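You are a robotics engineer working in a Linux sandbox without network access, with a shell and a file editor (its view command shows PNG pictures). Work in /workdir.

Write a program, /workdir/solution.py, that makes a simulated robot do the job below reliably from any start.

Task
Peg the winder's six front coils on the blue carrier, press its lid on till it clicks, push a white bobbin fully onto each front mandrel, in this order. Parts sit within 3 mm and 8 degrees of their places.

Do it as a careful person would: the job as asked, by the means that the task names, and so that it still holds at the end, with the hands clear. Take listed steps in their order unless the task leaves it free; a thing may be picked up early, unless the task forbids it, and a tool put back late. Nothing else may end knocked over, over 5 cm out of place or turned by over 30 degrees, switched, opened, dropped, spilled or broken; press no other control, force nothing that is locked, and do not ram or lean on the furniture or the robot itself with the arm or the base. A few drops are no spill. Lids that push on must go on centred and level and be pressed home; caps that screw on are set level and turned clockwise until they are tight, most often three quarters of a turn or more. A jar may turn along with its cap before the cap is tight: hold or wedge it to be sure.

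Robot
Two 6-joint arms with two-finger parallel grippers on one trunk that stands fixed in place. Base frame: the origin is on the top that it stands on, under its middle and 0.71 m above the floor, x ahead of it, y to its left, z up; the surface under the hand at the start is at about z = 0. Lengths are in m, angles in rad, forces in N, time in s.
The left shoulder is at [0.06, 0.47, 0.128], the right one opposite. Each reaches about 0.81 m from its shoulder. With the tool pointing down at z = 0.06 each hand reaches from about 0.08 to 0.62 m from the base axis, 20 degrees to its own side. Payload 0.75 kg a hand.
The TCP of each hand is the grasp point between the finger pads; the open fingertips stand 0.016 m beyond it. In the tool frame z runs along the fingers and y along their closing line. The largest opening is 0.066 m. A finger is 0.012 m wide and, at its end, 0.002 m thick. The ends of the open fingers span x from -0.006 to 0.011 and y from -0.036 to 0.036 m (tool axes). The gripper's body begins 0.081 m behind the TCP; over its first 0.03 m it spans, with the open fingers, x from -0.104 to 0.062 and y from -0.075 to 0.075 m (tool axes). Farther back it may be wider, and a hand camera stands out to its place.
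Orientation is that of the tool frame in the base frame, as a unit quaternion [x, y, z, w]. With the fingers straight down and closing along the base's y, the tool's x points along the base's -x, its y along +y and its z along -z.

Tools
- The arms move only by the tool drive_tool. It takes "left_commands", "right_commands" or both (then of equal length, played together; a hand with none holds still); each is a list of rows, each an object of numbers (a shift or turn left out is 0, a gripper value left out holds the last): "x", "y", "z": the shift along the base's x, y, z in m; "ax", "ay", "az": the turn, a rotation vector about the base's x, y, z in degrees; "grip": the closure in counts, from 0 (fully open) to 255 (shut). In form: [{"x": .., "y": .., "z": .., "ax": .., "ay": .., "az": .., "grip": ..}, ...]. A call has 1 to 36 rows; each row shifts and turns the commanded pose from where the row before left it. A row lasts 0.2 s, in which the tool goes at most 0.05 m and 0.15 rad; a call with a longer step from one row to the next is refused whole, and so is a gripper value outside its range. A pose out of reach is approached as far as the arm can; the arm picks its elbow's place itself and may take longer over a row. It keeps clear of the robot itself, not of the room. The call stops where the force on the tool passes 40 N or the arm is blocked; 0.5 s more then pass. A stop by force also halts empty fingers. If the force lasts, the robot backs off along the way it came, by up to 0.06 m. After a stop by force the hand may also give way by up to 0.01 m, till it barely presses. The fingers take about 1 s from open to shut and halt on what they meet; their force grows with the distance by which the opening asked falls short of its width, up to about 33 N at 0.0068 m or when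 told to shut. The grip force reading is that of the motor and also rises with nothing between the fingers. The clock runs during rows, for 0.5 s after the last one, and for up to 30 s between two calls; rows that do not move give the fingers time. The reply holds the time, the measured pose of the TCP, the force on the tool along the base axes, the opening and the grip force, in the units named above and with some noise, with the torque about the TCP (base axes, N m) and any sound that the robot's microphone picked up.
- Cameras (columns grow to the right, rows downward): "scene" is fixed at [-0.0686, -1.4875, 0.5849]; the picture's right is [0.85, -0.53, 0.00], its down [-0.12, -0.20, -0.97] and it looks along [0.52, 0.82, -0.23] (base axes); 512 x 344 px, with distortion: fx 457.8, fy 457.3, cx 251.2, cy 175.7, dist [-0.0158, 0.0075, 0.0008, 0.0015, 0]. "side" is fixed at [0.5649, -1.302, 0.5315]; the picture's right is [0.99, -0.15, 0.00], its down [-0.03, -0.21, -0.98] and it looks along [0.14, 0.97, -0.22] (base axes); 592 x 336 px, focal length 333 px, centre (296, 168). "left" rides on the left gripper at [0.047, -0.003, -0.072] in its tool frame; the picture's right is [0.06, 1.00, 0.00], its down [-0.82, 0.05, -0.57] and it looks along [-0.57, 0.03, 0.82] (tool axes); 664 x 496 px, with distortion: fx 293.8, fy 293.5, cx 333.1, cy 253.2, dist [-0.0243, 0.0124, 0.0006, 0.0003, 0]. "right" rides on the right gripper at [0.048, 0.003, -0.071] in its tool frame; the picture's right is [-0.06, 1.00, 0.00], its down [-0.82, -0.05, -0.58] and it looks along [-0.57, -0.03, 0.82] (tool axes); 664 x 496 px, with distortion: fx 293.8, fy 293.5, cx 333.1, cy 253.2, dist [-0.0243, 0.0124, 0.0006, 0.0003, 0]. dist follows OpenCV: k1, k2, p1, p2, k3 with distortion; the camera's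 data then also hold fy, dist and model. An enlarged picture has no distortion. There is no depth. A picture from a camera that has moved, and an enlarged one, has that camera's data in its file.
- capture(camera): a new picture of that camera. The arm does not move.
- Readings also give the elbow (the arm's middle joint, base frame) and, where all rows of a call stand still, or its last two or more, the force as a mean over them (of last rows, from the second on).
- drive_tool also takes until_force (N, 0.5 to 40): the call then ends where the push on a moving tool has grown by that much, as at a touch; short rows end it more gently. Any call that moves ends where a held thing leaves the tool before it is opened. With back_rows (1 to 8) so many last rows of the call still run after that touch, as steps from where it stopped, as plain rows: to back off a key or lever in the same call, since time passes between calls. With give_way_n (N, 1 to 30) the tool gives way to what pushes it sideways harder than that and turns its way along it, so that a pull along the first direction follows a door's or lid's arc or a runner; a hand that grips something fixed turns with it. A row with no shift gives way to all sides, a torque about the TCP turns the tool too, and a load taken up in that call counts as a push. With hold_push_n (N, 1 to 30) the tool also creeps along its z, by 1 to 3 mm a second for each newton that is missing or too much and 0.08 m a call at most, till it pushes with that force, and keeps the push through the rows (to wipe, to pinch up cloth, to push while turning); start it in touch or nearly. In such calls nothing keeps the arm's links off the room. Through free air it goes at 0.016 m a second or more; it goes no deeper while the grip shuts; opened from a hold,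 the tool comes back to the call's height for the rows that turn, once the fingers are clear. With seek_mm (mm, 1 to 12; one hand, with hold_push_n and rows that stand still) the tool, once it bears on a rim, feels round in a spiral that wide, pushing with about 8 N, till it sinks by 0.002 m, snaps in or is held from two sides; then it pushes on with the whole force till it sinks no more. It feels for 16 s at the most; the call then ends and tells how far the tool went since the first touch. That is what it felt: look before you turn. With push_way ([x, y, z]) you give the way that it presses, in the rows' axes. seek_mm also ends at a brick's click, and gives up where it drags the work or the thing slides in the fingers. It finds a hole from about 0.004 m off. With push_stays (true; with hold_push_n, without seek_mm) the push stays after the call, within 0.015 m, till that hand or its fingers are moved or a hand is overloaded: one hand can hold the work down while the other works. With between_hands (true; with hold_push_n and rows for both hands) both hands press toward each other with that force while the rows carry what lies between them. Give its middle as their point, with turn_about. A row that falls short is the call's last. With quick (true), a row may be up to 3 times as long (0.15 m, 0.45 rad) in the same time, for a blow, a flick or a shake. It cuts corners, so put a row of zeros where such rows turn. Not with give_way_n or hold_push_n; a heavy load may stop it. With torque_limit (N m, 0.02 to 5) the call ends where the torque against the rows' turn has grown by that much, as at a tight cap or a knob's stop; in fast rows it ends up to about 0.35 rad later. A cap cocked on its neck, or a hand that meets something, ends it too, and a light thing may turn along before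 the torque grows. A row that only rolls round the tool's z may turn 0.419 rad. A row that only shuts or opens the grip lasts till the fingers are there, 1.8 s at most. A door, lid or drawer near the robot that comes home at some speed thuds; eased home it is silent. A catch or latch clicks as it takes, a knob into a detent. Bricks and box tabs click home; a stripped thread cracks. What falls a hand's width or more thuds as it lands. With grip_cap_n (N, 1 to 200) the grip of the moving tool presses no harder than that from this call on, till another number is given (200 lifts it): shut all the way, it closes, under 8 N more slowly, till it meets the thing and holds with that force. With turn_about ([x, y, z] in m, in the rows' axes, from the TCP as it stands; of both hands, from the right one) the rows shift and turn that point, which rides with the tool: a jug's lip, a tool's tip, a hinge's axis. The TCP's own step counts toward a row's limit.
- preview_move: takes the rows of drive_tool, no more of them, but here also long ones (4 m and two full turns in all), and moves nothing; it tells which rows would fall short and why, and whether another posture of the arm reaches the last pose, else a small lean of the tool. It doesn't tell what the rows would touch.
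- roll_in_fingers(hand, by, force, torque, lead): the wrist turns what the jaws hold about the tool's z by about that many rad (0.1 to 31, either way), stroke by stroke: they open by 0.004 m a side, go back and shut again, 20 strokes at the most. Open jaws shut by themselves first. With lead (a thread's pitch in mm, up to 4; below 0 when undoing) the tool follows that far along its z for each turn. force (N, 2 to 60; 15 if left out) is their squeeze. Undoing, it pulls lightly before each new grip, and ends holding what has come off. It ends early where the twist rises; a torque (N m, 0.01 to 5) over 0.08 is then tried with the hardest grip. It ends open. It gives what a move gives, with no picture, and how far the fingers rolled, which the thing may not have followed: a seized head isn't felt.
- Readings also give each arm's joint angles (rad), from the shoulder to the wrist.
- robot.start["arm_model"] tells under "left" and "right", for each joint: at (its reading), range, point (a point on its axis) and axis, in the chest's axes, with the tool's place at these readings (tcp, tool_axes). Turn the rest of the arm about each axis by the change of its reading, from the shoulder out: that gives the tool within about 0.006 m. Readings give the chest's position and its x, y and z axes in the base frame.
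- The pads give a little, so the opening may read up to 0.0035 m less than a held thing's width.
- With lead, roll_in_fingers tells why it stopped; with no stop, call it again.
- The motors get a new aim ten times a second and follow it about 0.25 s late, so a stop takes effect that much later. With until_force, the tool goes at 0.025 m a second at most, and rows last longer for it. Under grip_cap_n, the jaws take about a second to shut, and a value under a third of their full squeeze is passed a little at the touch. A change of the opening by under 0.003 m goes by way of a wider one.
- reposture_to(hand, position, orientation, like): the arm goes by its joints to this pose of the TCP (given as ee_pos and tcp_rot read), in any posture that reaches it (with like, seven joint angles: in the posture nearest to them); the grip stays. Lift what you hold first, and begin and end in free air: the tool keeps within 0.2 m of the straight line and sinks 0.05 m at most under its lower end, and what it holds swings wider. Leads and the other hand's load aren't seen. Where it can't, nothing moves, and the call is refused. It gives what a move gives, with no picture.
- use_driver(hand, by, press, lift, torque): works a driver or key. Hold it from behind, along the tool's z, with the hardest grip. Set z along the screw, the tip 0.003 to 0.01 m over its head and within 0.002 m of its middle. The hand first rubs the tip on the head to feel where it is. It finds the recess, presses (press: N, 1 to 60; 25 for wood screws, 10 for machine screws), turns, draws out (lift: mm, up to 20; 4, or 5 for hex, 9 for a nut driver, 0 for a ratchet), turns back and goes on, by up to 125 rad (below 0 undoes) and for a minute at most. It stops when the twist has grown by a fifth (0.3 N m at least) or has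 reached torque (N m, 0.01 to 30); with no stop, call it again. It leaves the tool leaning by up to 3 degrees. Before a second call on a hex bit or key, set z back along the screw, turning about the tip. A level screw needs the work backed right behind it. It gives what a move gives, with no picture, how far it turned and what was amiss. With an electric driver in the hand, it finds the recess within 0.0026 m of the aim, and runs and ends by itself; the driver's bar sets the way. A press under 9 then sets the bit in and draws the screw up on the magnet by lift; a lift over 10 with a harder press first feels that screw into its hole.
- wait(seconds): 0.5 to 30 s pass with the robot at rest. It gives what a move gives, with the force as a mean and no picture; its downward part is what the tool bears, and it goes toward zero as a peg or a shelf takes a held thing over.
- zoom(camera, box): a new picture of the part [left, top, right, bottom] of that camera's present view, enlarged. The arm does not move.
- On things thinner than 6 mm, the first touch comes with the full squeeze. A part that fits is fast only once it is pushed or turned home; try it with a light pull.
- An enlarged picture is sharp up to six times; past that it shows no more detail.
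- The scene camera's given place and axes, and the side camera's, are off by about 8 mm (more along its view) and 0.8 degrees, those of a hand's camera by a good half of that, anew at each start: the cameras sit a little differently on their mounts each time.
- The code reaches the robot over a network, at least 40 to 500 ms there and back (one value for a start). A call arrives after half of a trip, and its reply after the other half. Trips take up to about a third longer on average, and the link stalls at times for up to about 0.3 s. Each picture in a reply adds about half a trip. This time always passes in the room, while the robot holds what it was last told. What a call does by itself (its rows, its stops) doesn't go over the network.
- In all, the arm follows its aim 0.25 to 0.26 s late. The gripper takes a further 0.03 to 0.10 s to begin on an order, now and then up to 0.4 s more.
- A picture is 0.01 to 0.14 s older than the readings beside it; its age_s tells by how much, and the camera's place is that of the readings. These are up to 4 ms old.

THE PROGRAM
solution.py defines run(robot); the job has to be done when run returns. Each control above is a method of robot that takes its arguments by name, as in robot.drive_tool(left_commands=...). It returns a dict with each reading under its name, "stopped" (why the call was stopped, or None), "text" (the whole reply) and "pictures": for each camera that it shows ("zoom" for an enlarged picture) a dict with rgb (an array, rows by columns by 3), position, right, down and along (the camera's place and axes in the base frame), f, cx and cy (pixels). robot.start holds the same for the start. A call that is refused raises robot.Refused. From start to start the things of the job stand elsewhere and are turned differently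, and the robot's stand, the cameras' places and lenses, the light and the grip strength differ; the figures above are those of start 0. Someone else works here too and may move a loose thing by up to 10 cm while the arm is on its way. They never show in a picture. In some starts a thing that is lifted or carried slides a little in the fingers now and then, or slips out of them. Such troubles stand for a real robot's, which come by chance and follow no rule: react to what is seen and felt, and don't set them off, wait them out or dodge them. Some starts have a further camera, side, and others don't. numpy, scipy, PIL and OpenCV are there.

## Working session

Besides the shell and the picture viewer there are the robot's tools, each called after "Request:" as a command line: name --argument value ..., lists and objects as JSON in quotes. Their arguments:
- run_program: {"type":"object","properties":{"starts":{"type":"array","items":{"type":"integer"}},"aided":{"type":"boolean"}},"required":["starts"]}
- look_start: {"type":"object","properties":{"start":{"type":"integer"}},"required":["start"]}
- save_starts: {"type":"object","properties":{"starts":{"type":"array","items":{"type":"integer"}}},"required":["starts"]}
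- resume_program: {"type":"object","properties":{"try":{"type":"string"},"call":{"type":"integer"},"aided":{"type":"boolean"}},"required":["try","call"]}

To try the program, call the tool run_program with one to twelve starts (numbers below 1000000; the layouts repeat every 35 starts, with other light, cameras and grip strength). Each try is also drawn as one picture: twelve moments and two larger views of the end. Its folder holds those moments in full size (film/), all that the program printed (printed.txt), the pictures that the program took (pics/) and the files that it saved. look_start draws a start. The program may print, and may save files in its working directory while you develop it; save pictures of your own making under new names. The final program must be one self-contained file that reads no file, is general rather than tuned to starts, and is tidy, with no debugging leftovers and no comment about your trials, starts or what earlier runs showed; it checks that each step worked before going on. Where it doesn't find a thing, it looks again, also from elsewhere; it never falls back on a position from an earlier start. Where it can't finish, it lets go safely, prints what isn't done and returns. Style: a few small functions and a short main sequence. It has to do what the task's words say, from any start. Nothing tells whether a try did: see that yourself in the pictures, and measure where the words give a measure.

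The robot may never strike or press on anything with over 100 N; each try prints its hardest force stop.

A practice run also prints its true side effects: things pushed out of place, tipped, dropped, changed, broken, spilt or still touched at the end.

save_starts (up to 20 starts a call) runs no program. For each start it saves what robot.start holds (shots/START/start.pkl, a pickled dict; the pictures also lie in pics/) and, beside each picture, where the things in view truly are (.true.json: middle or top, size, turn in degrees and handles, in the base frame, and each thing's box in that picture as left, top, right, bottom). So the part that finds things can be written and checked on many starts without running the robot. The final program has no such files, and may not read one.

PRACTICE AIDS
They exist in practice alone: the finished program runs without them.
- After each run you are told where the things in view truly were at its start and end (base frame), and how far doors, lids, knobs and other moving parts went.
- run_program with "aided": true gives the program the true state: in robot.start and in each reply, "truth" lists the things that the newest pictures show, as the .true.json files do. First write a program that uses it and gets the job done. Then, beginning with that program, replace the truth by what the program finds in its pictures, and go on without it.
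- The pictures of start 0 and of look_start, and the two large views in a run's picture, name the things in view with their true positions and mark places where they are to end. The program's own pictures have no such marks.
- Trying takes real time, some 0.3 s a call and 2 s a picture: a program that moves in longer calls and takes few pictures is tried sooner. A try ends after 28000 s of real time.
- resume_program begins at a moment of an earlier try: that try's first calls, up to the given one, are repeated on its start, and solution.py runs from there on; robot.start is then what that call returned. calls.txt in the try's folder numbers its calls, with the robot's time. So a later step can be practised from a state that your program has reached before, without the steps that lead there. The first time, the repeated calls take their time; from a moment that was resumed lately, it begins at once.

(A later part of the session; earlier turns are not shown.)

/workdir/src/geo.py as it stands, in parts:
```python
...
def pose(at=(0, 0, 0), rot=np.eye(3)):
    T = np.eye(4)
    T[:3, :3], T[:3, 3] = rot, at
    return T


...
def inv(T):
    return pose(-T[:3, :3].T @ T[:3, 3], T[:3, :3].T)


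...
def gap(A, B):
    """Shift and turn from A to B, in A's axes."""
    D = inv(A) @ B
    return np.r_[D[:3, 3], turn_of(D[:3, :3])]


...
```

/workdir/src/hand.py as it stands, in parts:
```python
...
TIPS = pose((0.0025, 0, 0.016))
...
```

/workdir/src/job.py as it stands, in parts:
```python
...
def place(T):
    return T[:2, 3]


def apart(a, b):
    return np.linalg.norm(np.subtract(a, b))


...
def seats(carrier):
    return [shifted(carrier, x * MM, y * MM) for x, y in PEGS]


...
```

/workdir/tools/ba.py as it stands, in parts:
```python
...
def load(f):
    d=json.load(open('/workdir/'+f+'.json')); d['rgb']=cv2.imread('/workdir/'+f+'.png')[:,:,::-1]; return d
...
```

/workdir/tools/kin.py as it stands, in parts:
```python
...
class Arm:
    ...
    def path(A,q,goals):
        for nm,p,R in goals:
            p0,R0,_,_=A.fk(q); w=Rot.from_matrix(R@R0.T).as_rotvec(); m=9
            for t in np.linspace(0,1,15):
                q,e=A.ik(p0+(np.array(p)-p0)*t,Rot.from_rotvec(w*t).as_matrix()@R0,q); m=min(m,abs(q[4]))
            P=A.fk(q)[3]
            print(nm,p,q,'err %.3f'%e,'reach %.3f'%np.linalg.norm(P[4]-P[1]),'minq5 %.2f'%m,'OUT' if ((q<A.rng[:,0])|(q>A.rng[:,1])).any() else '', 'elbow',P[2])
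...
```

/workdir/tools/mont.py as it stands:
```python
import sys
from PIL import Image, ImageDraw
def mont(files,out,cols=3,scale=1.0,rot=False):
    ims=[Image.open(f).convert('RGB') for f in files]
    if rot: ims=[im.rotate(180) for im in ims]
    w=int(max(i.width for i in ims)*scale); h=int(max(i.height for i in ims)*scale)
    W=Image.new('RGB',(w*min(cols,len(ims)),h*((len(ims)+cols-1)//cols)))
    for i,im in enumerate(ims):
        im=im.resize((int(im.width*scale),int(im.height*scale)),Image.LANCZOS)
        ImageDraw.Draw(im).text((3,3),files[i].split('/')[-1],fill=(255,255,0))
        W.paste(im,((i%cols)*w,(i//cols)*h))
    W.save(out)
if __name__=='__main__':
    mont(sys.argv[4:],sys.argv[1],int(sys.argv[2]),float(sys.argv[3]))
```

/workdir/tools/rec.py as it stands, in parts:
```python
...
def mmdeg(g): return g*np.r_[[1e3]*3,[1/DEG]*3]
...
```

Request:
run_program --starts '[0,2,4,5]'

```text
start 0: the program ran to its end; ended at 181 s after 127 calls; force stops 11, the hardest at 48 N; side effects: coil a1 is still touched; picture: runs/021_start0/film.png
truly, at the start (base frame, m): blue coil carrier middle [0.235, 0.048, 0.013], turned -88.0 degrees; wound coil middle [0.398, 0.074, 0.227], turned -90.0 degrees; wound coil middle [0.398, -0.026, 0.227], turned -90.0 degrees; wound coil middle [0.398, -0.126, 0.227], turned -90.0 degrees; wound coil middle [0.398, -0.226, 0.227], turned -90.0 degrees; wound coil middle [0.398, -0.326, 0.227], turned -90.0 degrees; wound coil middle [0.398, -0.426, 0.227], turned -90.0 degrees; clear carrier lid middle [0.233, -0.118, 0.024], turned -101.0 degrees; wound coil middle [0.635, 0.074, 0.297], turned -90.0 degrees; wound coil middle [0.635, -0.026, 0.297], turned -90.0 degrees; wound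 coil middle [0.635, -0.126, 0.297], turned -90.0 degrees; wound coil middle [0.635, -0.226, 0.297], turned -90.0 degrees; wound coil middle [0.635, -0.326, 0.297], turned -90.0 degrees; wound coil middle [0.635, -0.426, 0.297], turned -90.0 degrees; white bobbin middle [0.26, -0.381, 0.019], turned -91.0 degrees; white bobbin middle [0.259, -0.425, 0.019], turned -91.0 degrees
truly, at the end (base frame, m): blue coil carrier middle [0.199, 0.051, 0.013], turned -88.0 degrees; wound coil middle [0.219, 0.089, 0.095], turned -89.0 degrees; wound coil middle [0.398, -0.026, 0.227], turned -90.0 degrees; wound coil middle [0.398, -0.126, 0.227], turned -90.0 degrees; wound coil middle [0.398, -0.226, 0.227], turned -90.0 degrees; wound coil middle [0.398, -0.326, 0.227], turned -90.0 degrees; wound coil middle [0.398, -0.426, 0.227], turned -90.0 degrees; clear carrier lid middle [0.093, -0.198, 0.024], turned -90.0 degrees; wound coil middle [0.635, 0.074, 0.297], turned -90.0 degrees; wound coil middle [0.635, -0.026, 0.297], turned -90.0 degrees; wound coil middle [0.635, -0.126, 0.297], turned -90.0 degrees; wound coil middle [0.635, -0.226, 0.297], turned -90.0 degrees; wound coil middle [0.635, -0.326, 0.297], turned -90.0 degrees; wound coil middle [0.635, -0.426, 0.297], turned -90.0 degrees; white bobbin middle [0.26, -0.381, 0.019], turned -91.0 degrees; white bobbin middle [0.259, -0.425, 0.019], turned -91.0 degrees
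!! TROUBLE at 78 in peg_coil : a coil did not go onto its peg | ft hand): the force on the tool passed its limit a
!! TROUBLE at 94 in peg_coil : a coil did not go onto its peg | 
!! TROUBLE at 110 in peg_coil : a coil did not go onto its peg | ft hand): the force on the tool passed its limit a
!! TROUBLE at 126 in peg_coil : a coil did not go onto its peg | ft hand): the force on the tool passed its limit a
hand.Trouble: a coil did not go onto its peg

start 2: the program ran to its end; ended at 446 s after 304 calls; force stops 0; side effects: none; picture: runs/021_start2/film.png
truly, at the start (base frame, m): blue coil carrier middle [0.241, 0.098, 0.013], turned -96.0 degrees; wound coil middle [0.448, 0.124, 0.227], turned -90.0 degrees; wound coil middle [0.448, 0.024, 0.227], turned -90.0 degrees; wound coil middle [0.448, -0.076, 0.227], turned -90.0 degrees; wound coil middle [0.448, -0.176, 0.227], turned -90.0 degrees; wound coil middle [0.448, -0.276, 0.227], turned -90.0 degrees; wound coil middle [0.448, -0.376, 0.227], turned -90.0 degrees; clear carrier lid middle [0.296, -0.074, 0.024], turned -115.0 degrees; wound coil middle [0.685, 0.124, 0.297], turned -90.0 degrees; wound coil middle [0.685, 0.024, 0.297], turned -90.0 degrees; wound coil middle [0.685, -0.076, 0.297], turned -90.0 degrees; wound coil middle [0.685, -0.176, 0.297], turned -90.0 degrees; wound coil middle [0.685, -0.276, 0.297], turned -90.0 degrees; wound coil middle [0.685, -0.376, 0.297], turned -90.0 degrees; white bobbin middle [0.295, -0.351, 0.019], turned -105.0 degrees; white bobbin middle [0.284, -0.393, 0.019], turned -105.0 degrees
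truly, at the end (base frame, m): blue coil carrier middle [0.201, 0.047, 0.013], turned -95.0 degrees; wound coil middle [0.226, 0.089, 0.021], turned -95.0 degrees; wound coil middle [0.184, 0.093, 0.021], turned -96.0 degrees; wound coil middle [0.221, 0.046, 0.021], turned -96.0 degrees; wound coil middle [0.18, 0.05, 0.021], turned -96.0 degrees; wound coil middle [0.217, 0.002, 0.021], turned -95.0 degrees; wound coil middle [0.142, 0.001, 0.015], turned -107.0 degrees; clear carrier lid middle [0.097, -0.201, 0.024], turned -91.0 degrees; wound coil middle [0.685, 0.124, 0.297], turned -90.0 degrees; wound coil middle [0.685, 0.024, 0.297], turned -90.0 degrees; wound coil middle [0.685, -0.076, 0.297], turned -90.0 degrees; wound coil middle [0.685, -0.176, 0.297], turned -90.0 degrees; wound coil middle [0.685, -0.276, 0.297], turned -90.0 degrees; wound coil middle [0.685, -0.376, 0.297], turned -90.0 degrees; white bobbin middle [0.295, -0.351, 0.019], turned -105.0 degrees; white bobbin middle [0.284, -0.393, 0.019], turned -105.0 degrees
!! TROUBLE at 145 in peg_coil : a coil did not go onto its peg | 
!! TROUBLE at 158 in peg_coil : a coil did not go onto its peg | 
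!! TROUBLE at 203 in peg_coil : a coil did not go onto its peg | 
!! TROUBLE at 249 in peg_coil : a coil did not go onto its peg | 
!! TROUBLE at 296 in peg_coil : the coil was not seen where it was expected | 
!! TROUBLE at 298 in move_coil : a coil is lost |

start 4: the program ran to its end; ended at 398 s after 328 calls; force stops 0; side effects: coil a6 is still touched; picture: runs/021_start4/film.png
truly, at the start (base frame, m): blue coil carrier middle [0.266, 0.086, 0.013], turned -90.0 degrees; wound coil middle [0.398, 0.124, 0.227], turned -90.0 degrees; wound coil middle [0.398, 0.024, 0.227], turned -90.0 degrees; wound coil middle [0.398, -0.076, 0.227], turned -90.0 degrees; wound coil middle [0.398, -0.176, 0.227], turned -90.0 degrees; wound coil middle [0.398, -0.276, 0.227], turned -90.0 degrees; wound coil middle [0.398, -0.376, 0.227], turned -90.0 degrees; clear carrier lid middle [0.21, -0.075, 0.024], turned -90.0 degrees; wound coil middle [0.635, 0.124, 0.297], turned -90.0 degrees; wound coil middle [0.635, 0.024, 0.297], turned -90.0 degrees; wound coil middle [0.635, -0.076, 0.297], turned -90.0 degrees; wound coil middle [0.635, -0.176, 0.297], turned -90.0 degrees; wound coil middle [0.635, -0.276, 0.297], turned -90.0 degrees; wound coil middle [0.635, -0.376, 0.297], turned -90.0 degrees; white bobbin middle [0.222, -0.311, 0.019], turned -87.0 degrees; white bobbin middle [0.224, -0.355, 0.019], turned -87.0 degrees
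truly, at the end (base frame, m): blue coil carrier middle [0.218, 0.059, 0.013], turned -89.0 degrees; wound coil middle [0.238, 0.103, 0.021], turned -89.0 degrees; wound coil middle [0.196, 0.102, 0.021], turned -89.0 degrees; wound coil middle [0.239, 0.059, 0.021], turned -89.0 degrees; wound coil middle [0.197, 0.058, 0.021], turned -89.0 degrees; wound coil middle [0.24, 0.015, 0.021], turned -89.0 degrees; wound coil middle [0.197, 0.016, 0.053], turned -92.0 degrees; clear carrier lid middle [0.101, -0.205, 0.024], turned -89.0 degrees; wound coil middle [0.635, 0.124, 0.297], turned -90.0 degrees; wound coil middle [0.635, 0.024, 0.297], turned -90.0 degrees; wound coil middle [0.635, -0.076, 0.297], turned -90.0 degrees; wound coil middle [0.635, -0.176, 0.297], turned -90.0 degrees; wound coil middle [0.635, -0.276, 0.297], turned -90.0 degrees; wound coil middle [0.635, -0.376, 0.297], turned -90.0 degrees; white bobbin middle [0.222, -0.311, 0.019], turned -87.0 degrees; white bobbin middle [0.224, -0.355, 0.019], turned -87.0 degrees
!! TROUBLE at 185 in peg_coil : a coil did not go onto its peg | 
!! TROUBLE at 236 in peg_coil : a coil did not go onto its peg | 
!! TROUBLE at 283 in peg_coil : a coil did not go onto its peg | 
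!! TROUBLE at 295 in peg_coil : a coil did not go onto its peg | 
!! TROUBLE at 311 in peg_coil : a coil did not go onto its peg | 
!! TROUBLE at 327 in peg_coil : a coil did not go onto its peg |

start 5: the program ran to its end; ended at 371 s after 329 calls; force stops 0; side effects: coil a6 is still touched; picture: runs/021_start5/film.png
truly, at the start (base frame, m): blue coil carrier middle [0.307, 0.085, 0.013], turned -107.0 degrees; wound coil middle [0.448, 0.124, 0.227], turned -90.0 degrees; wound coil middle [0.448, 0.024, 0.227], turned -90.0 degrees; wound coil middle [0.448, -0.076, 0.227], turned -90.0 degrees; wound coil middle [0.448, -0.176, 0.227], turned -90.0 degrees; wound coil middle [0.448, -0.276, 0.227], turned -90.0 degrees; wound coil middle [0.448, -0.376, 0.227], turned -90.0 degrees; clear carrier lid middle [0.271, -0.082, 0.024], turned -24.0 degrees; wound coil middle [0.685, 0.124, 0.297], turned -90.0 degrees; wound coil middle [0.685, 0.024, 0.297], turned -90.0 degrees; wound coil middle [0.685, -0.076, 0.297], turned -90.0 degrees; wound coil middle [0.685, -0.176, 0.297], turned -90.0 degrees; wound coil middle [0.685, -0.276, 0.297], turned -90.0 degrees; wound coil middle [0.685, -0.376, 0.297], turned -90.0 degrees; white bobbin middle [0.307, -0.367, 0.019], turned -119.0 degrees; white bobbin middle [0.286, -0.405, 0.019], turned -119.0 degrees
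truly, at the end (base frame, m): blue coil carrier middle [0.196, 0.037, 0.013], turned -106.0 degrees; wound coil middle [0.228, 0.074, 0.021], turned -106.0 degrees; wound coil middle [0.188, 0.085, 0.021], turned -107.0 degrees; wound coil middle [0.216, 0.031, 0.021], turned -106.0 degrees; wound coil middle [0.176, 0.043, 0.021], turned -107.0 degrees; wound coil middle [0.204, -0.011, 0.021], turned -107.0 degrees; wound coil middle [0.268, -0.081, 0.287], turned -86.0 degrees; clear carrier lid middle [0.102, -0.212, 0.024], turned -87.0 degrees; wound coil middle [0.685, 0.124, 0.297], turned -90.0 degrees; wound coil middle [0.685, 0.024, 0.297], turned -90.0 degrees; wound coil middle [0.685, -0.076, 0.297], turned -90.0 degrees; wound coil middle [0.685, -0.176, 0.297], turned -90.0 degrees; wound coil middle [0.685, -0.276, 0.297], turned -90.0 degrees; wound coil middle [0.685, -0.376, 0.297], turned -90.0 degrees; white bobbin middle [0.307, -0.367, 0.019], turned -119.0 degrees; white bobbin middle [0.286, -0.405, 0.019], turned -119.0 degrees
!! TROUBLE at 113 in peg_coil : a coil did not go onto its peg | 
!! TROUBLE at 265 in peg_coil : a coil did not go onto its peg | 
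!! TROUBLE at 287 in peg_coil : a coil did not go onto its peg | 
!! TROUBLE at 309 in peg_coil : a coil did not go onto its peg | 
!! TROUBLE at 328 in find : the carrier was not found | 
hand.Trouble: the carrier was not found
```

```bash
cd /workdir && f(){ awk -v a=$2 -v b=$3 '{ if ($1 ~ /^[0-9]+$/) n=$1; if (n>=a && n<=b) print }' runs/$1/log.txt | cut -c1-150; }; f 021_start0 58 80; echo; f 021_start2 135 172; echo; f 021_start2 286 297
cat > tools/lg.sh <<'E'
#!/bin/bash
awk -v a=$2 -v b=$3 '{ if ($1 ~ /^[0-9]+$/) n=$1; if (n>=a && n<=b) print }' /workdir/runs/$1/log.txt | sed 's/^ *//' | cut -c1-${4:-130}
E
chmod +x tools/lg.sh
```

```text
58 slide l t 91.2 [368.2  54.4 235.8] F [ 19.  -11.1   2.7] w 23.3 33.0  
59 slide l t 92.1 [365.3  54.9 235.9] F [ 19.7 -12.7   2.2] w 23.3 33.1  
60 slide l t 93.1 [362.8  54.9 236. ] F [18.  -9.4  1.2] w 23.3 33.4  
61 slide l t 94.1 [361.   54.9 236. ] F [ 17.2 -10.    1.8] w 23.3 33.1  
62 slide l t 95.0 [330.3  40.8 230.6] F [ 1.3 -3.4 -0.2] w 23.3 32.7  
      slide -> 0.0429
63 face l t 96.2 [304.6  54.2 235.3] F [ 1.3 -4.  -1. ] w 23.3 33.5  
  > peg_coil l call 63
    > find l carrier call 63
64 hover l t 100.1 [203.4  49.3 165.1] F [-1.6  3.6  0.5] w 23.3 32.8  
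          sightings [(206, 48)] tray 0.314
        look v016 carrier sh 0.75 [-2.4 -1.9  1.8 -0.1 -4.5 -0. ] at [209.2  46.5  28.2]
67 peg_coil l t 103.1 [219.4  91.7  95.4] F [ 1.8 -4.8  0.2] w 23.2 33.3  
    look v017 carrier sh 0.77 [-1.1 -0.3 -1.5 -0.5  0.9  1.1] at [200.8  45.4  29.5]
69 peg_coil l t 105.4 [220.5  88.6  64.4] F [-1.3  0.8  7.3] w 23.2 33.1  
      look v018 coil sh 0.80 [-0.2 -1.  -0.7 -0.6 -0.1 -0.5] at [219.2  88.7  60. ]
      load [ -0.2  -0.  -11.7  -0.6  -0.1  -0.3]
    look v019 carrier sh 0.78 [ 0.3  0.6  0.6 -0.2  0.2  0.3] at [201.3  45.6  28.9]
72 approach l t 107.9 [220.3  86.1  64.2] F [-2.7 -0.5 26.4] w 23.2 32.9  
73 approach l t 109.5 [220.5  87.1  65.4] F [0.  1.6 5.9] w 23.2 32.9 stopped in row 3 (left hand): the force on the tool passed its limit at 44 N (th
74 approach l t 110.9 [220.6  85.4  64.9] F [-1.4  0.7 23.2] w 23.2 33.2  
75 approach l t 112.3 [220.1  86.3  64.4] F [-4.2  0.6 32. ] w 23.2 33.4  
76 approach l t 114.1 [220.6  86.7  65.4] F [-0.4 -0.1  5.3] w 23.2 32.7 stopped in row 3 (left hand): the force on the tool passed its limit at 40 N 
77 approach l t 115.5 [220.6  86.4  64.8] F [ 0.8 -0.6 21.4] w 23.2 33.0  
      approach 6 calls, miss [  1.4  -4.2 -12.8   1.   -0.4   0.2]
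78 peg_coil l t 117.8 [221.8  84.2  67. ] F [0.  1.7 5.9] w 23.2 33.0 stopped in row 5 (left hand): the force on the tool passed its limit at 40 N (th
    !! TROUBLE at 78 in peg_coil : a coil did not go onto its peg | ft hand): the force on the tool passed its limit a
79  l t 119.8 [220.9  84.5 104. ] F [-0.2 -0.6 -0.5] w 23.2 32.5  
> move_coil l call 79
  > peg_coil l call 79
    > find l carrier call 79
80 hover l t 121.3 [203.1  45.  164.8] F [-1.3  4.8  0. ] w 23.2 33.1  
          sightings [(205, 48)] tray 0.312
        look v020 carrier sh 0.66 [-3.1 -1.9  2.6 -0.6 -2.1 -0. ] at [209.2  46.5  27.4]

135 hover r t 211.5 [205.6  31.4 164.6] F [-1.6 -6.2 -0.2] w 22.9 32.6  
          sightings [(200, 50)] tray 0.354
        look v028 carrier sh 0.67 [ 1.8  1.9 -3.1  1.6  1.4 -0.1] at [201.9  48.6  33.1]
138 peg_coil r t 214.7 [219.9  41.3  95.7] F [0.2 0.5 0.7] w 22.9 32.8  
    look v029 carrier sh 0.77 [-1.2  0.2 -0.2  0.3  0.9 -0. ] at [200.   45.8  33. ]
140 peg_coil r t 217.3 [223.3  42.5  63.1] F [-0.9 -2.   0.5] w 22.9 33.0  
      look v030 coil sh 0.86 [-1.3 -0.1  1.4  1.1  0.5  0.1] at [223.1  42.4  57.2]
      load [ -2.2  -0.5 -10.1   1.    0.4   0.4]
    look v031 carrier sh 0.82 [ 0.1 -0.1  2.1  0.1  0.6 -0.2] at [200.6  45.8  30.6]
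143 approach r t 220.4 [224.3  44.2  58. ] F [ 0.7 -0.1  0.9] w 22.9 32.7  
144 approach r t 221.8 [221.5  44.4  55. ] F [ 0.7 -0.1  1.8] w 22.9 32.7  
      approach 2 calls, miss [ 0.5  0.3 -0.2  0.   0.1  0.3]
145 peg_coil r t 223.7 [220.7  45.4  49.3] F [ 0.1  0.3 11.4] w 22.9 32.5  
    !! TROUBLE at 145 in peg_coil : a coil did not go onto its peg | 
146  r t 225.7 [221.   46.6  84.2] F [-0.1  1.1  0. ] w 22.9 33.3  
> move_coil r call 146
  > peg_coil r call 146
    > find r carrier call 146
147 hover r t 227.2 [203.   36.9 167.6] F [-0.3  0.3  0.6] w 22.9 32.7  
          sightings [(200, 51)] tray 0.356
        look v032 carrier sh 0.67 [ 1.8  1.9 -3.1  1.5  1.6 -0. ] at [202.3  49.1  33.1]
150 peg_coil r t 230.2 [219.3  42.1  96.1] F [ 0.5 -0.2  1. ] w 22.9 32.4  
    look v033 carrier sh 0.76 [-1.   0.  -0.2  0.3  1.1 -0.1] at [199.8  46.1  32.9]
152 peg_coil r t 232.3 [221.2  44.2  67.2] F [-0.4  1.   1.1] w 22.9 32.7  
      look v034 coil sh 0.83 [-0.1  0.6  0.   0.1 -0.1 -0.1] at [221.2  44.8  61.3]
      load [ -2.3   0.1 -10.1   1.1   0.3   0.3]
    look v035 carrier sh 0.79 [ 0.   0.2  1.4  0.5 -0.   0.1] at [200.6  46.4  31.2]
155 approach r t 235.0 [222.9  43.9  58. ] F [1.  0.1 1.1] w 22.9 33.3  
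156 approach r t 236.4 [222.5  45.1  54.7] F [0.5 0.9 1.6] w 22.9 32.8  
157 approach r t 237.9 [221.3  43.9  55.2] F [ 0.2 -0.4  1.7] w 22.9 32.4  
      approach 3 calls, miss [ 0.3 -0.3  0.5 -0.2  0.1  0.2]
158 peg_coil r t 239.7 [220.   44.7  49.2] F [-1.3 -3.1  7.9] w 22.9 33.2  
    !! TROUBLE at 158 in peg_coil : a coil did not go onto its peg | 
159  r t 241.7 [219.9  45.5  84.4] F [0.3 1.8 0.3] w 22.9 32.9  
> move_coil r call 159
  > peg_coil r call 159
    > find r carrier call 159
160 hover r t 243.2 [202.4  37.4 167.2] F [ 0.6  1.2 -0.5] w 22.9 33.2  
          sightings [(200, 50)] tray 0.356
        look v036 carrier sh 0.68 [ 2.   1.8 -3.   1.5  1.5 -0.1] at [202.2  48.8  33. ]
163 peg_coil r t 246.3 [219.3  41.1  96.8] F [-0.4  0.1  1.3] w 22.9 33.3  
    look v037 carrier sh 0.78 [-1.2  0.3 -0.5  0.2  0.9 -0.1] at [200.   46.1  33.2]
165 peg_coil r t 248.5 [221.   43.6  66.9] F [-0.5  0.4  0.6] w 22.9 33.2  
      look v038 coil sh 0.85 [ 0.5 -0.1 -1.5 -0.6  0.5 -0.4] at [220.5  44.2  62.5]
      load [ -1.7   0.1 -11.6   0.5   0.8  -0.1]
    look v039 carrier sh 0.72 [0.1 0.3 1.2 0.  0.1 0.1] at [200.7  46.5  31.8]
168 approach r t 251.2 [224.2  43.8  55.6] F [-0.1 -0.3  1. ] w 22.9 33.0  
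169 approach r t 252.6 [222.1  44.9  54.7] F [0.4 0.  0.8] w 22.9 33.0  
170 approach r t 254.0 [222.4  44.4  55.2] F [1.  0.3 1.2] w 22.9 33.2  
      approach 3 calls, miss [-0.3  0.3 -0.5  0.2 -0.1 -0.1]
171 peg_coil r t 255.9 [221.8  44.7  42.9] F [0.6 0.1 1.6] w 22.9 33.3  
172 peg_coil r t 257.4 [221.7  44.7  34.3] F [0.7 0.2 4.8] w 22.9 33.5  

286 peg_coil r t 419.7 [174.8   6.4 100.4] F [ 1.1  5.  -0.2] w 23.3 32.9  
    look v066 carrier sh 0.78 [ 0.2  0.5 -1.9  0.5 -0.8 -0.2] at [197.   51.5  34.6]
288 peg_coil r t 422.0 [175.    9.3  66. ] F [0.1 0.1 1.2] w 23.3 33.3  
      look v067 coil sh 0.87 [-0.1  0.5  0.2  1.3 -0.3  0.4] at [173.3  10.1  61.6]
      load [ -0.1   0.5 -11.7   1.1  -0.3   0.3]
    look v068 carrier sh 0.78 [ 0.5  1.  -1.3  1.  -1.6  0.1] at [195.9  53.1  36.1]
291 approach r t 424.8 [171.9  10.1  58.6] F [-0.5 -2.2  1.4] w 23.3 32.9  
      approach 1 calls, miss [ 0.3 -0.6  0.7  0.2  0.1 -0.2]
292 peg_coil r t 426.7 [171.6  10.5  48.8] F [ 0.6 -0.2  5.8] w 23.3 32.4  
293 peg_coil r t 428.4 [172.5  12.5  48.7] F [-0.7 -1.5 16.6] w 23.3 32.5  
294 let_go r t 430.4 [173.   12.7  49. ] F [ 0.4  0.5 -0.6] w 35.1 0.0  
295 let_go r t 432.5 [170.5  11.3  72.4] F [ 0.8  1.  -2.1] w 35.1 0.0  
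    look v069 coil sh 0.06 [-2.6 -2.1 -3.3  1.8  0.2 -2.4] at [173.3   8.9  39.6]
    !! TROUBLE at 296 in peg_coil : the coil was not seen where it was expected | 
297  r t 434.3 [170.8  11.7  73.8] F [ 0.2  0.5 -2.4] w 44.0 0.1  
```

```bash
cd /workdir && ls runs/021_start0/film | head -30; python tools/mont.py /tmp/m.png 3 0.8 runs/021_start2/v030.jpg runs/021_start2/v031.jpg runs/021_start2/v068.jpg runs/021_start2/v038.jpg runs/021_start2/v039.jpg runs/021_start2/v069.jpg
```

```text
00_0s.png
01_14s.png
02_34s.png
03_45s.png
04_65s.png
05_77s.png
06_93s.png
07_106s.png
08_127s.png
09_142s.png
10_170s.png
11_181s.png
```

View /tmp/m.png

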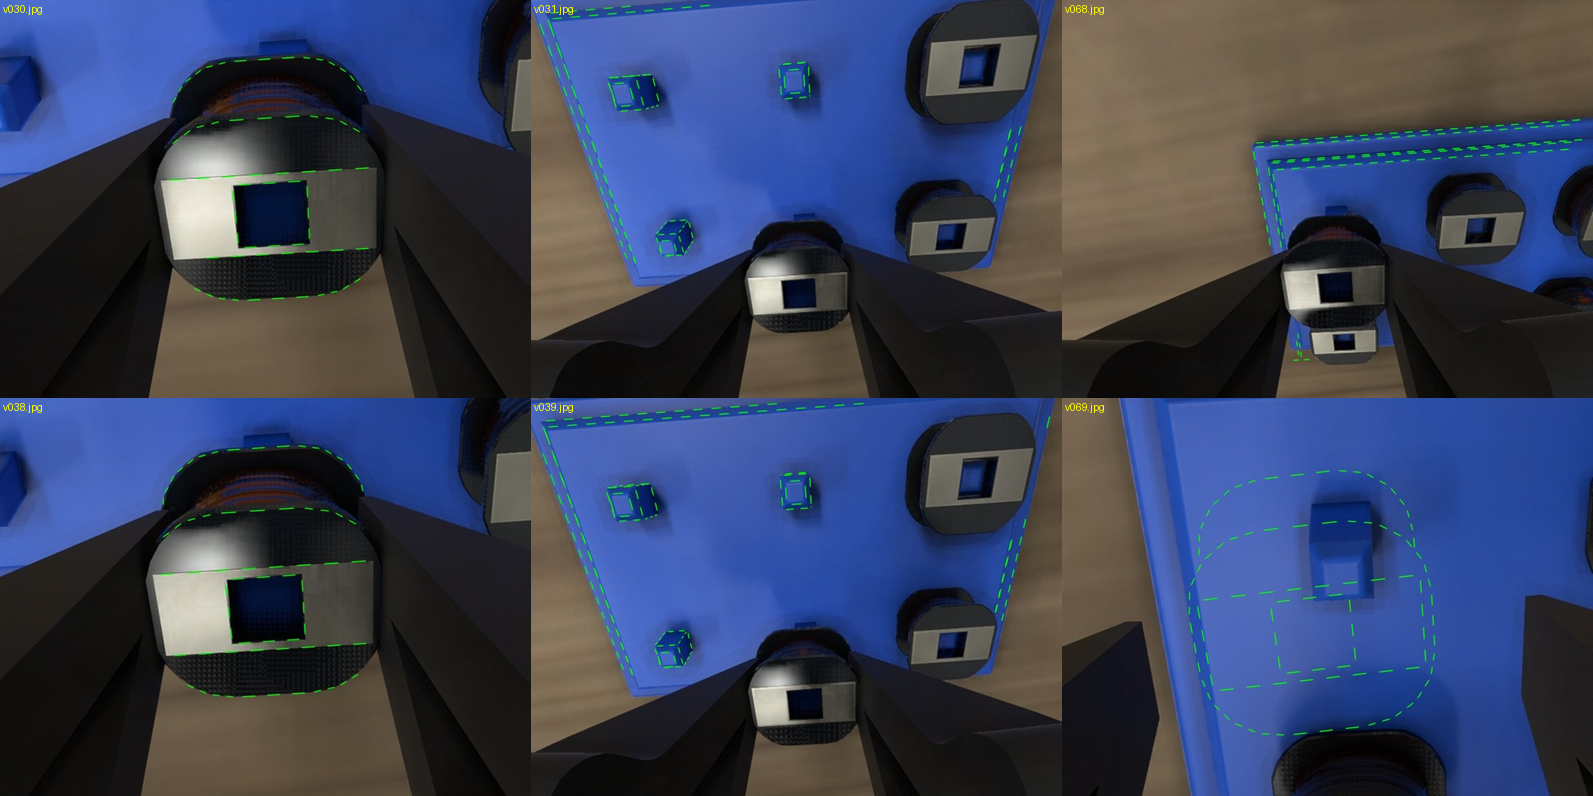

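View /workdir/runs/021_start0/film.png

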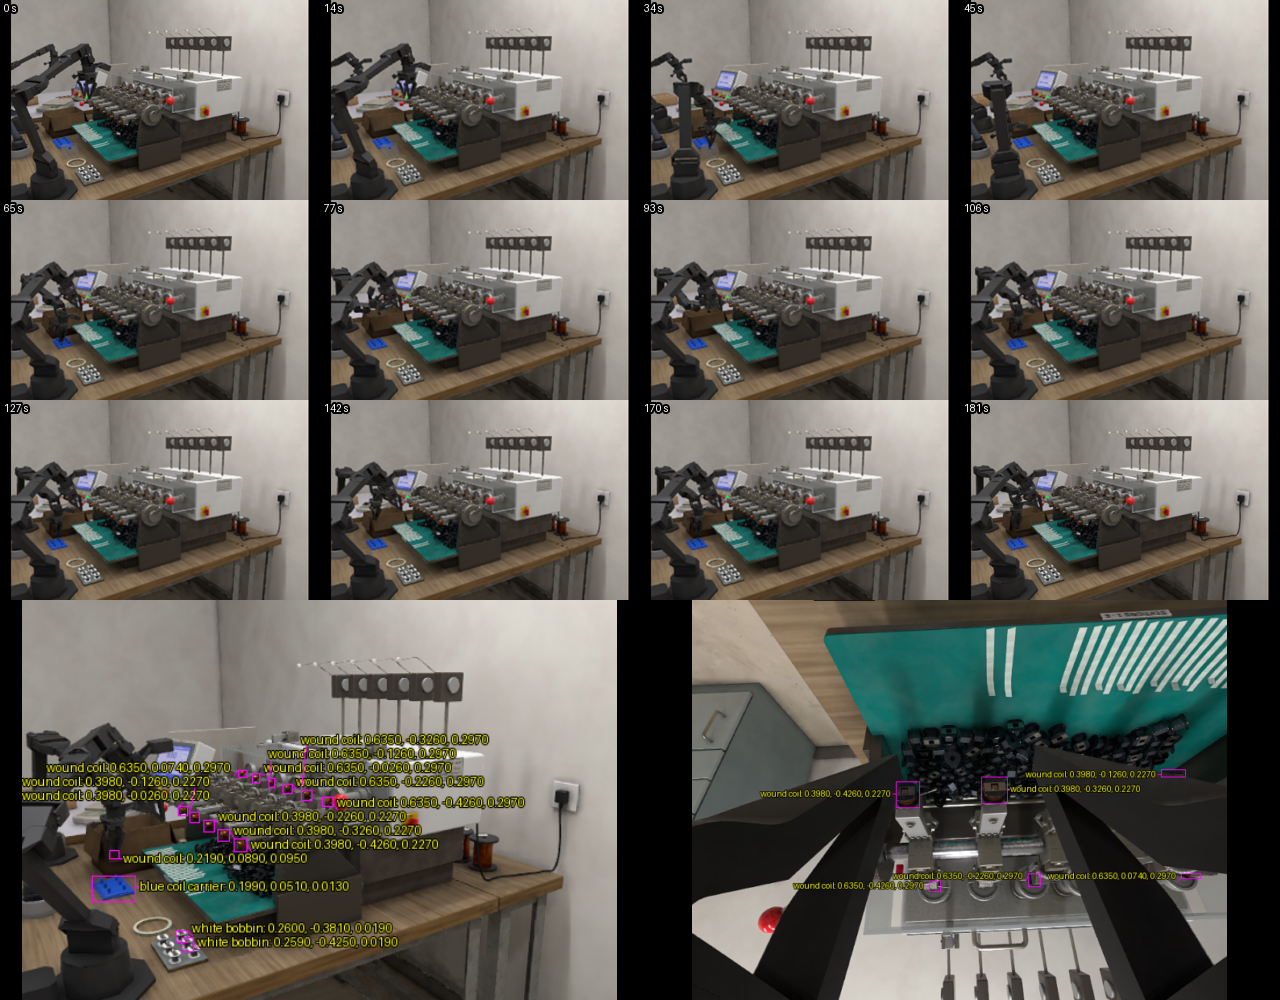

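```bash
cd /workdir && cat > tools/pegs.py <<'E'
import sys,glob,pickle; sys.path[:0]=['/workdir/src','/workdir/tools']
from ba import *
from job import *
from rec import mmdeg
np.set_printoptions(precision=1,suppress=True,linewidth=190)
def tcp(r,h): return pose(r[h+'_ee_pos'],Rotation.from_quat(r[h+'_tcp_rot']).as_matrix())@TIPS
for d in sorted(sum([glob.glob('/workdir/runs/%s*'%a) for a in sys.argv[1:]],[])):
    L=pickle.load(open(d+'/log.pkl','rb'))['log']
    for i,e in enumerate(L):
        if e['tag']=='peg_coil' and e.get('kind_')=='carrier' and L[i-1].get('kind_')=='coil':
            h=e['hand']; C=e['found']; ld=e['load']
            j=i+1
            while L[j]['tag']=='approach': j+=1
            P=lambda k:tcp(L[k]['r'],h)
            lean=(e['camera']@inv(e['eye']))[:3,:3]@tcp(e['r'],h)[:3,:3].T
            held=lambda k:pose(P(k)[:3,3],lean@P(k)[:3,:3])@ld
            S=min(seats(C),key=lambda T:apart(place(T),place(held(j-1))))
            k=j
            while L[k+1]['tag']=='peg_coil' and L[k+1]['kind']=='move': k+=1
            ok=L[k+1]['tag']=='let_go'
            out=[d[14:],e['n'],h[0],'far->near',mmdeg(gap(e['guess'],C))[:3],'ld',ld[[0,2],3]*1e3,'pre',(held(j-1)-S)[:3,3]*1e3,'end',(held(k)-S)[:3,3]*1e3,'Fz',L[k]['r'][h+'_wrist_force'][2],'ok' if ok else 'MISS']
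            if ok and L[k+3].get('kind_')=='coil': out+=['after',(L[k+3]['found']-L[k+3]['guess'])[:3,3]*1e3]
            print(*out)
E
python tools/pegs.py 020 021_start2 021_start4 021_start5
```

```text
020_start0 73 l far->near [ 1.  -0.7  0.2] ld [  0.3 -10.4] pre [-0.6 -0.2 17.8] end [-0.9 -0.2 -1. ] Fz 0.7 ok after [-0.4  0.3 -1.5]
020_start0 107 r far->near [-0.6  0.3 -0.5] ld [-0.3 -8.3] pre [ 0.6 -0.6 17.6] end [ 0.2 -0.3 -1.5] Fz 1.3 ok after [-0.2 -0.3 -1.4]
020_start2 70 l far->near [-0.6 -0.1  0.3] ld [ -0.5 -10.2] pre [-0.5  0.  18.7] end [ 0.4 -0.4 -2.1] Fz 4.1 ok after [ 0.2  0.7 -2.1]
020_start2 105 r far->near [-0.1 -0.3  0.7] ld [  0.3 -11.7] pre [ 0.5  0.2 17.7] end [ 0.3 -0.2 -1.4] Fz 9.4 ok after [ 0.5 -0.1 -0.9]
021_start2 71 l far->near [-0.5  0.5  0.4] ld [  0.6 -10.7] pre [ 0.1 -0.5 19. ] end [ 0.6  0.6 -2. ] Fz 5.6 ok after [ 0.   0.8 -1.9]
021_start2 108 l far->near [-1.5  0.9  0.6] ld [ 0.8 -9. ] pre [ 0.4 -0.5 18.3] end [ 1.  -1.1 -2.4] Fz 1.5 ok after [-0.1 -1.1 -1.3]
021_start2 142 r far->near [ 0.1 -0.1  2.1] ld [ -2.2 -10.1] pre [-0.2  0.4 18.7] end [-1.   1.4 13. ] Fz 11.4 MISS
021_start2 154 r far->near [0.  0.2 1.4] ld [ -2.3 -10.1] pre [-0.3 -0.1 18. ] end [-1.5  0.7 12. ] Fz 7.9 MISS
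021_start2 167 r far->near [0.1 0.3 1.2] ld [ -1.7 -11.6] pre [ 0.3  0.3 19.1] end [-0.4  0.6 -1.8] Fz 4.8 ok after [ 0.4  0.4 -1.8]
021_start2 199 r far->near [ 0.3 -1.3 -2.5] ld [ -1.7 -11. ] pre [ 0.1 -0.3 19.7] end [-0.5  0.6 12.8] Fz 11.4 MISS
021_start2 212 r far->near [ 0.2 -1.9 -0.9] ld [ -0.9 -11.1] pre [-0.7 -0.2 19.9] end [-1.2 -0.7  2. ] Fz 7.6 ok after [-0.9  0.1  1.8]
021_start2 247 r far->near [0.2 0.5 0.4] ld [  0.2 -12. ] pre [-0.2  0.7 19.5] end [-0.3  1.2 11.6] Fz 7.6 MISS
021_start2 258 r far->near [-1.2 -0.2  8.5] ld [  0.1 -11.6] pre [ 0.2  1.9 17.3] end [0.3 3.3 3.5] Fz 7.6 ok after [0.  2.9 3.1]
021_start2 290 r far->near [ 0.5  1.  -1.3] ld [ -0.1 -11.7] pre [-1.  -0.1 17.9] end [-0.4  2.4  8. ] Fz 16.6 ok after [ 2.4 -2.3  3.3]
021_start4 68 l far->near [-0.4 -0.4 -0.4] ld [ -1.3 -10.4] pre [ 0.3  0.3 19.1] end [ 0.6 -1.  -1.4] Fz 2.3 ok after [ 0.4 -0.4 -1.2]
021_start4 109 l far->near [-1.  -0.2  0.8] ld [ -0.3 -12.8] pre [ 0.6  0.1 18.8] end [ 0.4 -0.4 -1.6] Fz 2.2 ok after [ 0.3  0.3 -1.5]
021_start4 142 r far->near [ 0.2 -0.1  0. ] ld [  1.7 -12.2] pre [-0.4  2.  19.9] end [ 1.5  1.4 -0.4] Fz 1.3 ok after [ 1.7  1.5 -0.7]
021_start4 178 r far->near [-0.2 -1.8 -0.8] ld [ -1.  -12.7] pre [ 0.2 -0.4 22.6] end [-0.6  1.3 14.9] Fz 12.7 MISS
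021_start4 194 r far->near [-0.6 -2.9 -0.4] ld [ -0.9 -13.2] pre [ 0.3  0.8 19.7] end [0.9 0.6 1.9] Fz 7.6 ok after [-0.3  1.6  2.1]
021_start4 229 r far->near [-0.5 -1.  12.7] ld [-2.9 -9. ] pre [-0.   3.7 21.2] end [ 0.4  5.6 19.9] Fz 23.3 MISS
021_start4 245 r far->near [-0.5 -1.2  7.9] ld [-3.  -8.3] pre [ 0.7  1.8 17.9] end [1.8 3.2 3.4] Fz 5.9 ok after [1.2 3.2 4.9]
021_start4 276 r far->near [-1.3 -1.   2.2] ld [ -0.1 -11.7] pre [-1.2  0.9 17.8] end [-0.5  3.3 14.7] Fz 13.4 MISS
021_start4 292 r far->near [-1.1 -0.7  3.1] ld [ -0.1 -11.3] pre [-0.3  1.6 19. ] end [ 0.7  2.4 14.1] Fz 14.4 MISS
021_start4 304 r far->near [-0.1 -1.3 -1.6] ld [  0.  -11.8] pre [-1.5  3.7 17.1] end [-2.1  2.9 12.3] Fz 11.9 MISS
021_start4 320 r far->near [-3.7 -3.3 12.5] ld [ -0.2 -11.7] pre [ 1.5  2.2 24.2] end [ 2.6  5.8 22.8] Fz 22.2 MISS
021_start5 74 l far->near [-0.8  0.6 -0.1] ld [ -0.8 -12.6] pre [-1.7 -2.  19.2] end [-0.2 -1.  -2.6] Fz 9.5 ok after [-0.7 -1.  -2.2]
021_start5 110 l far->near [-0.8  0.2 -0.9] ld [  0.1 -11.2] pre [-1.1  0.1 17.4] end [-0.5 -1.  11.3] Fz 12.9 MISS
021_start5 122 l far->near [-1.   0.2 -0.4] ld [  0.1 -11.4] pre [-0.7 -0.2 19.5] end [ 0.3 -0.6 -1. ] Fz 0.3 ok after [-0.9 -0.8 -2. ]
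021_start5 154 r far->near [ 0.2 -0.3  1.5] ld [ -0.4 -11.4] pre [ 0.3 -0.8 18.5] end [-0.6 -1.  -0.8] Fz 5.4 ok after [-1.1 -1.  -1. ]
021_start5 191 r far->near [ 0.6 -2.4 -2.2] ld [  0.4 -11.6] pre [-1.1 -0.6 18.1] end [-1.   0.1  1.6] Fz 9.6 ok after [-0.   1.4  1.7]
021_start5 226 r far->near [-0.8 -0.7  2.2] ld [  0.8 -10.3] pre [ 0.2  0.7 18.4] end [-0.4  0.8  1.4] Fz 5.7 ok after [-0.9  0.9  0.6]
021_start5 258 r far->near [-1.  -4.  10.4] ld [  1.6 -10.8] pre [ 2.4  1.9 21.6] end [ 3.2  5.  19.4] Fz 32.1 MISS
021_start5 280 r far->near [ 0.2 -1.4  1. ] ld [  1.3 -14.1] pre [-0.7  2.3 18.8] end [-0.6  3.  14.6] Fz 14.5 MISS
021_start5 302 r far->near [ 0.2 -4.   7. ] ld [  1.7 -14.3] pre [ 1.7  2.7 23.1] end [ 2.1  5.5 23. ] Fz 33.1 MISS
```

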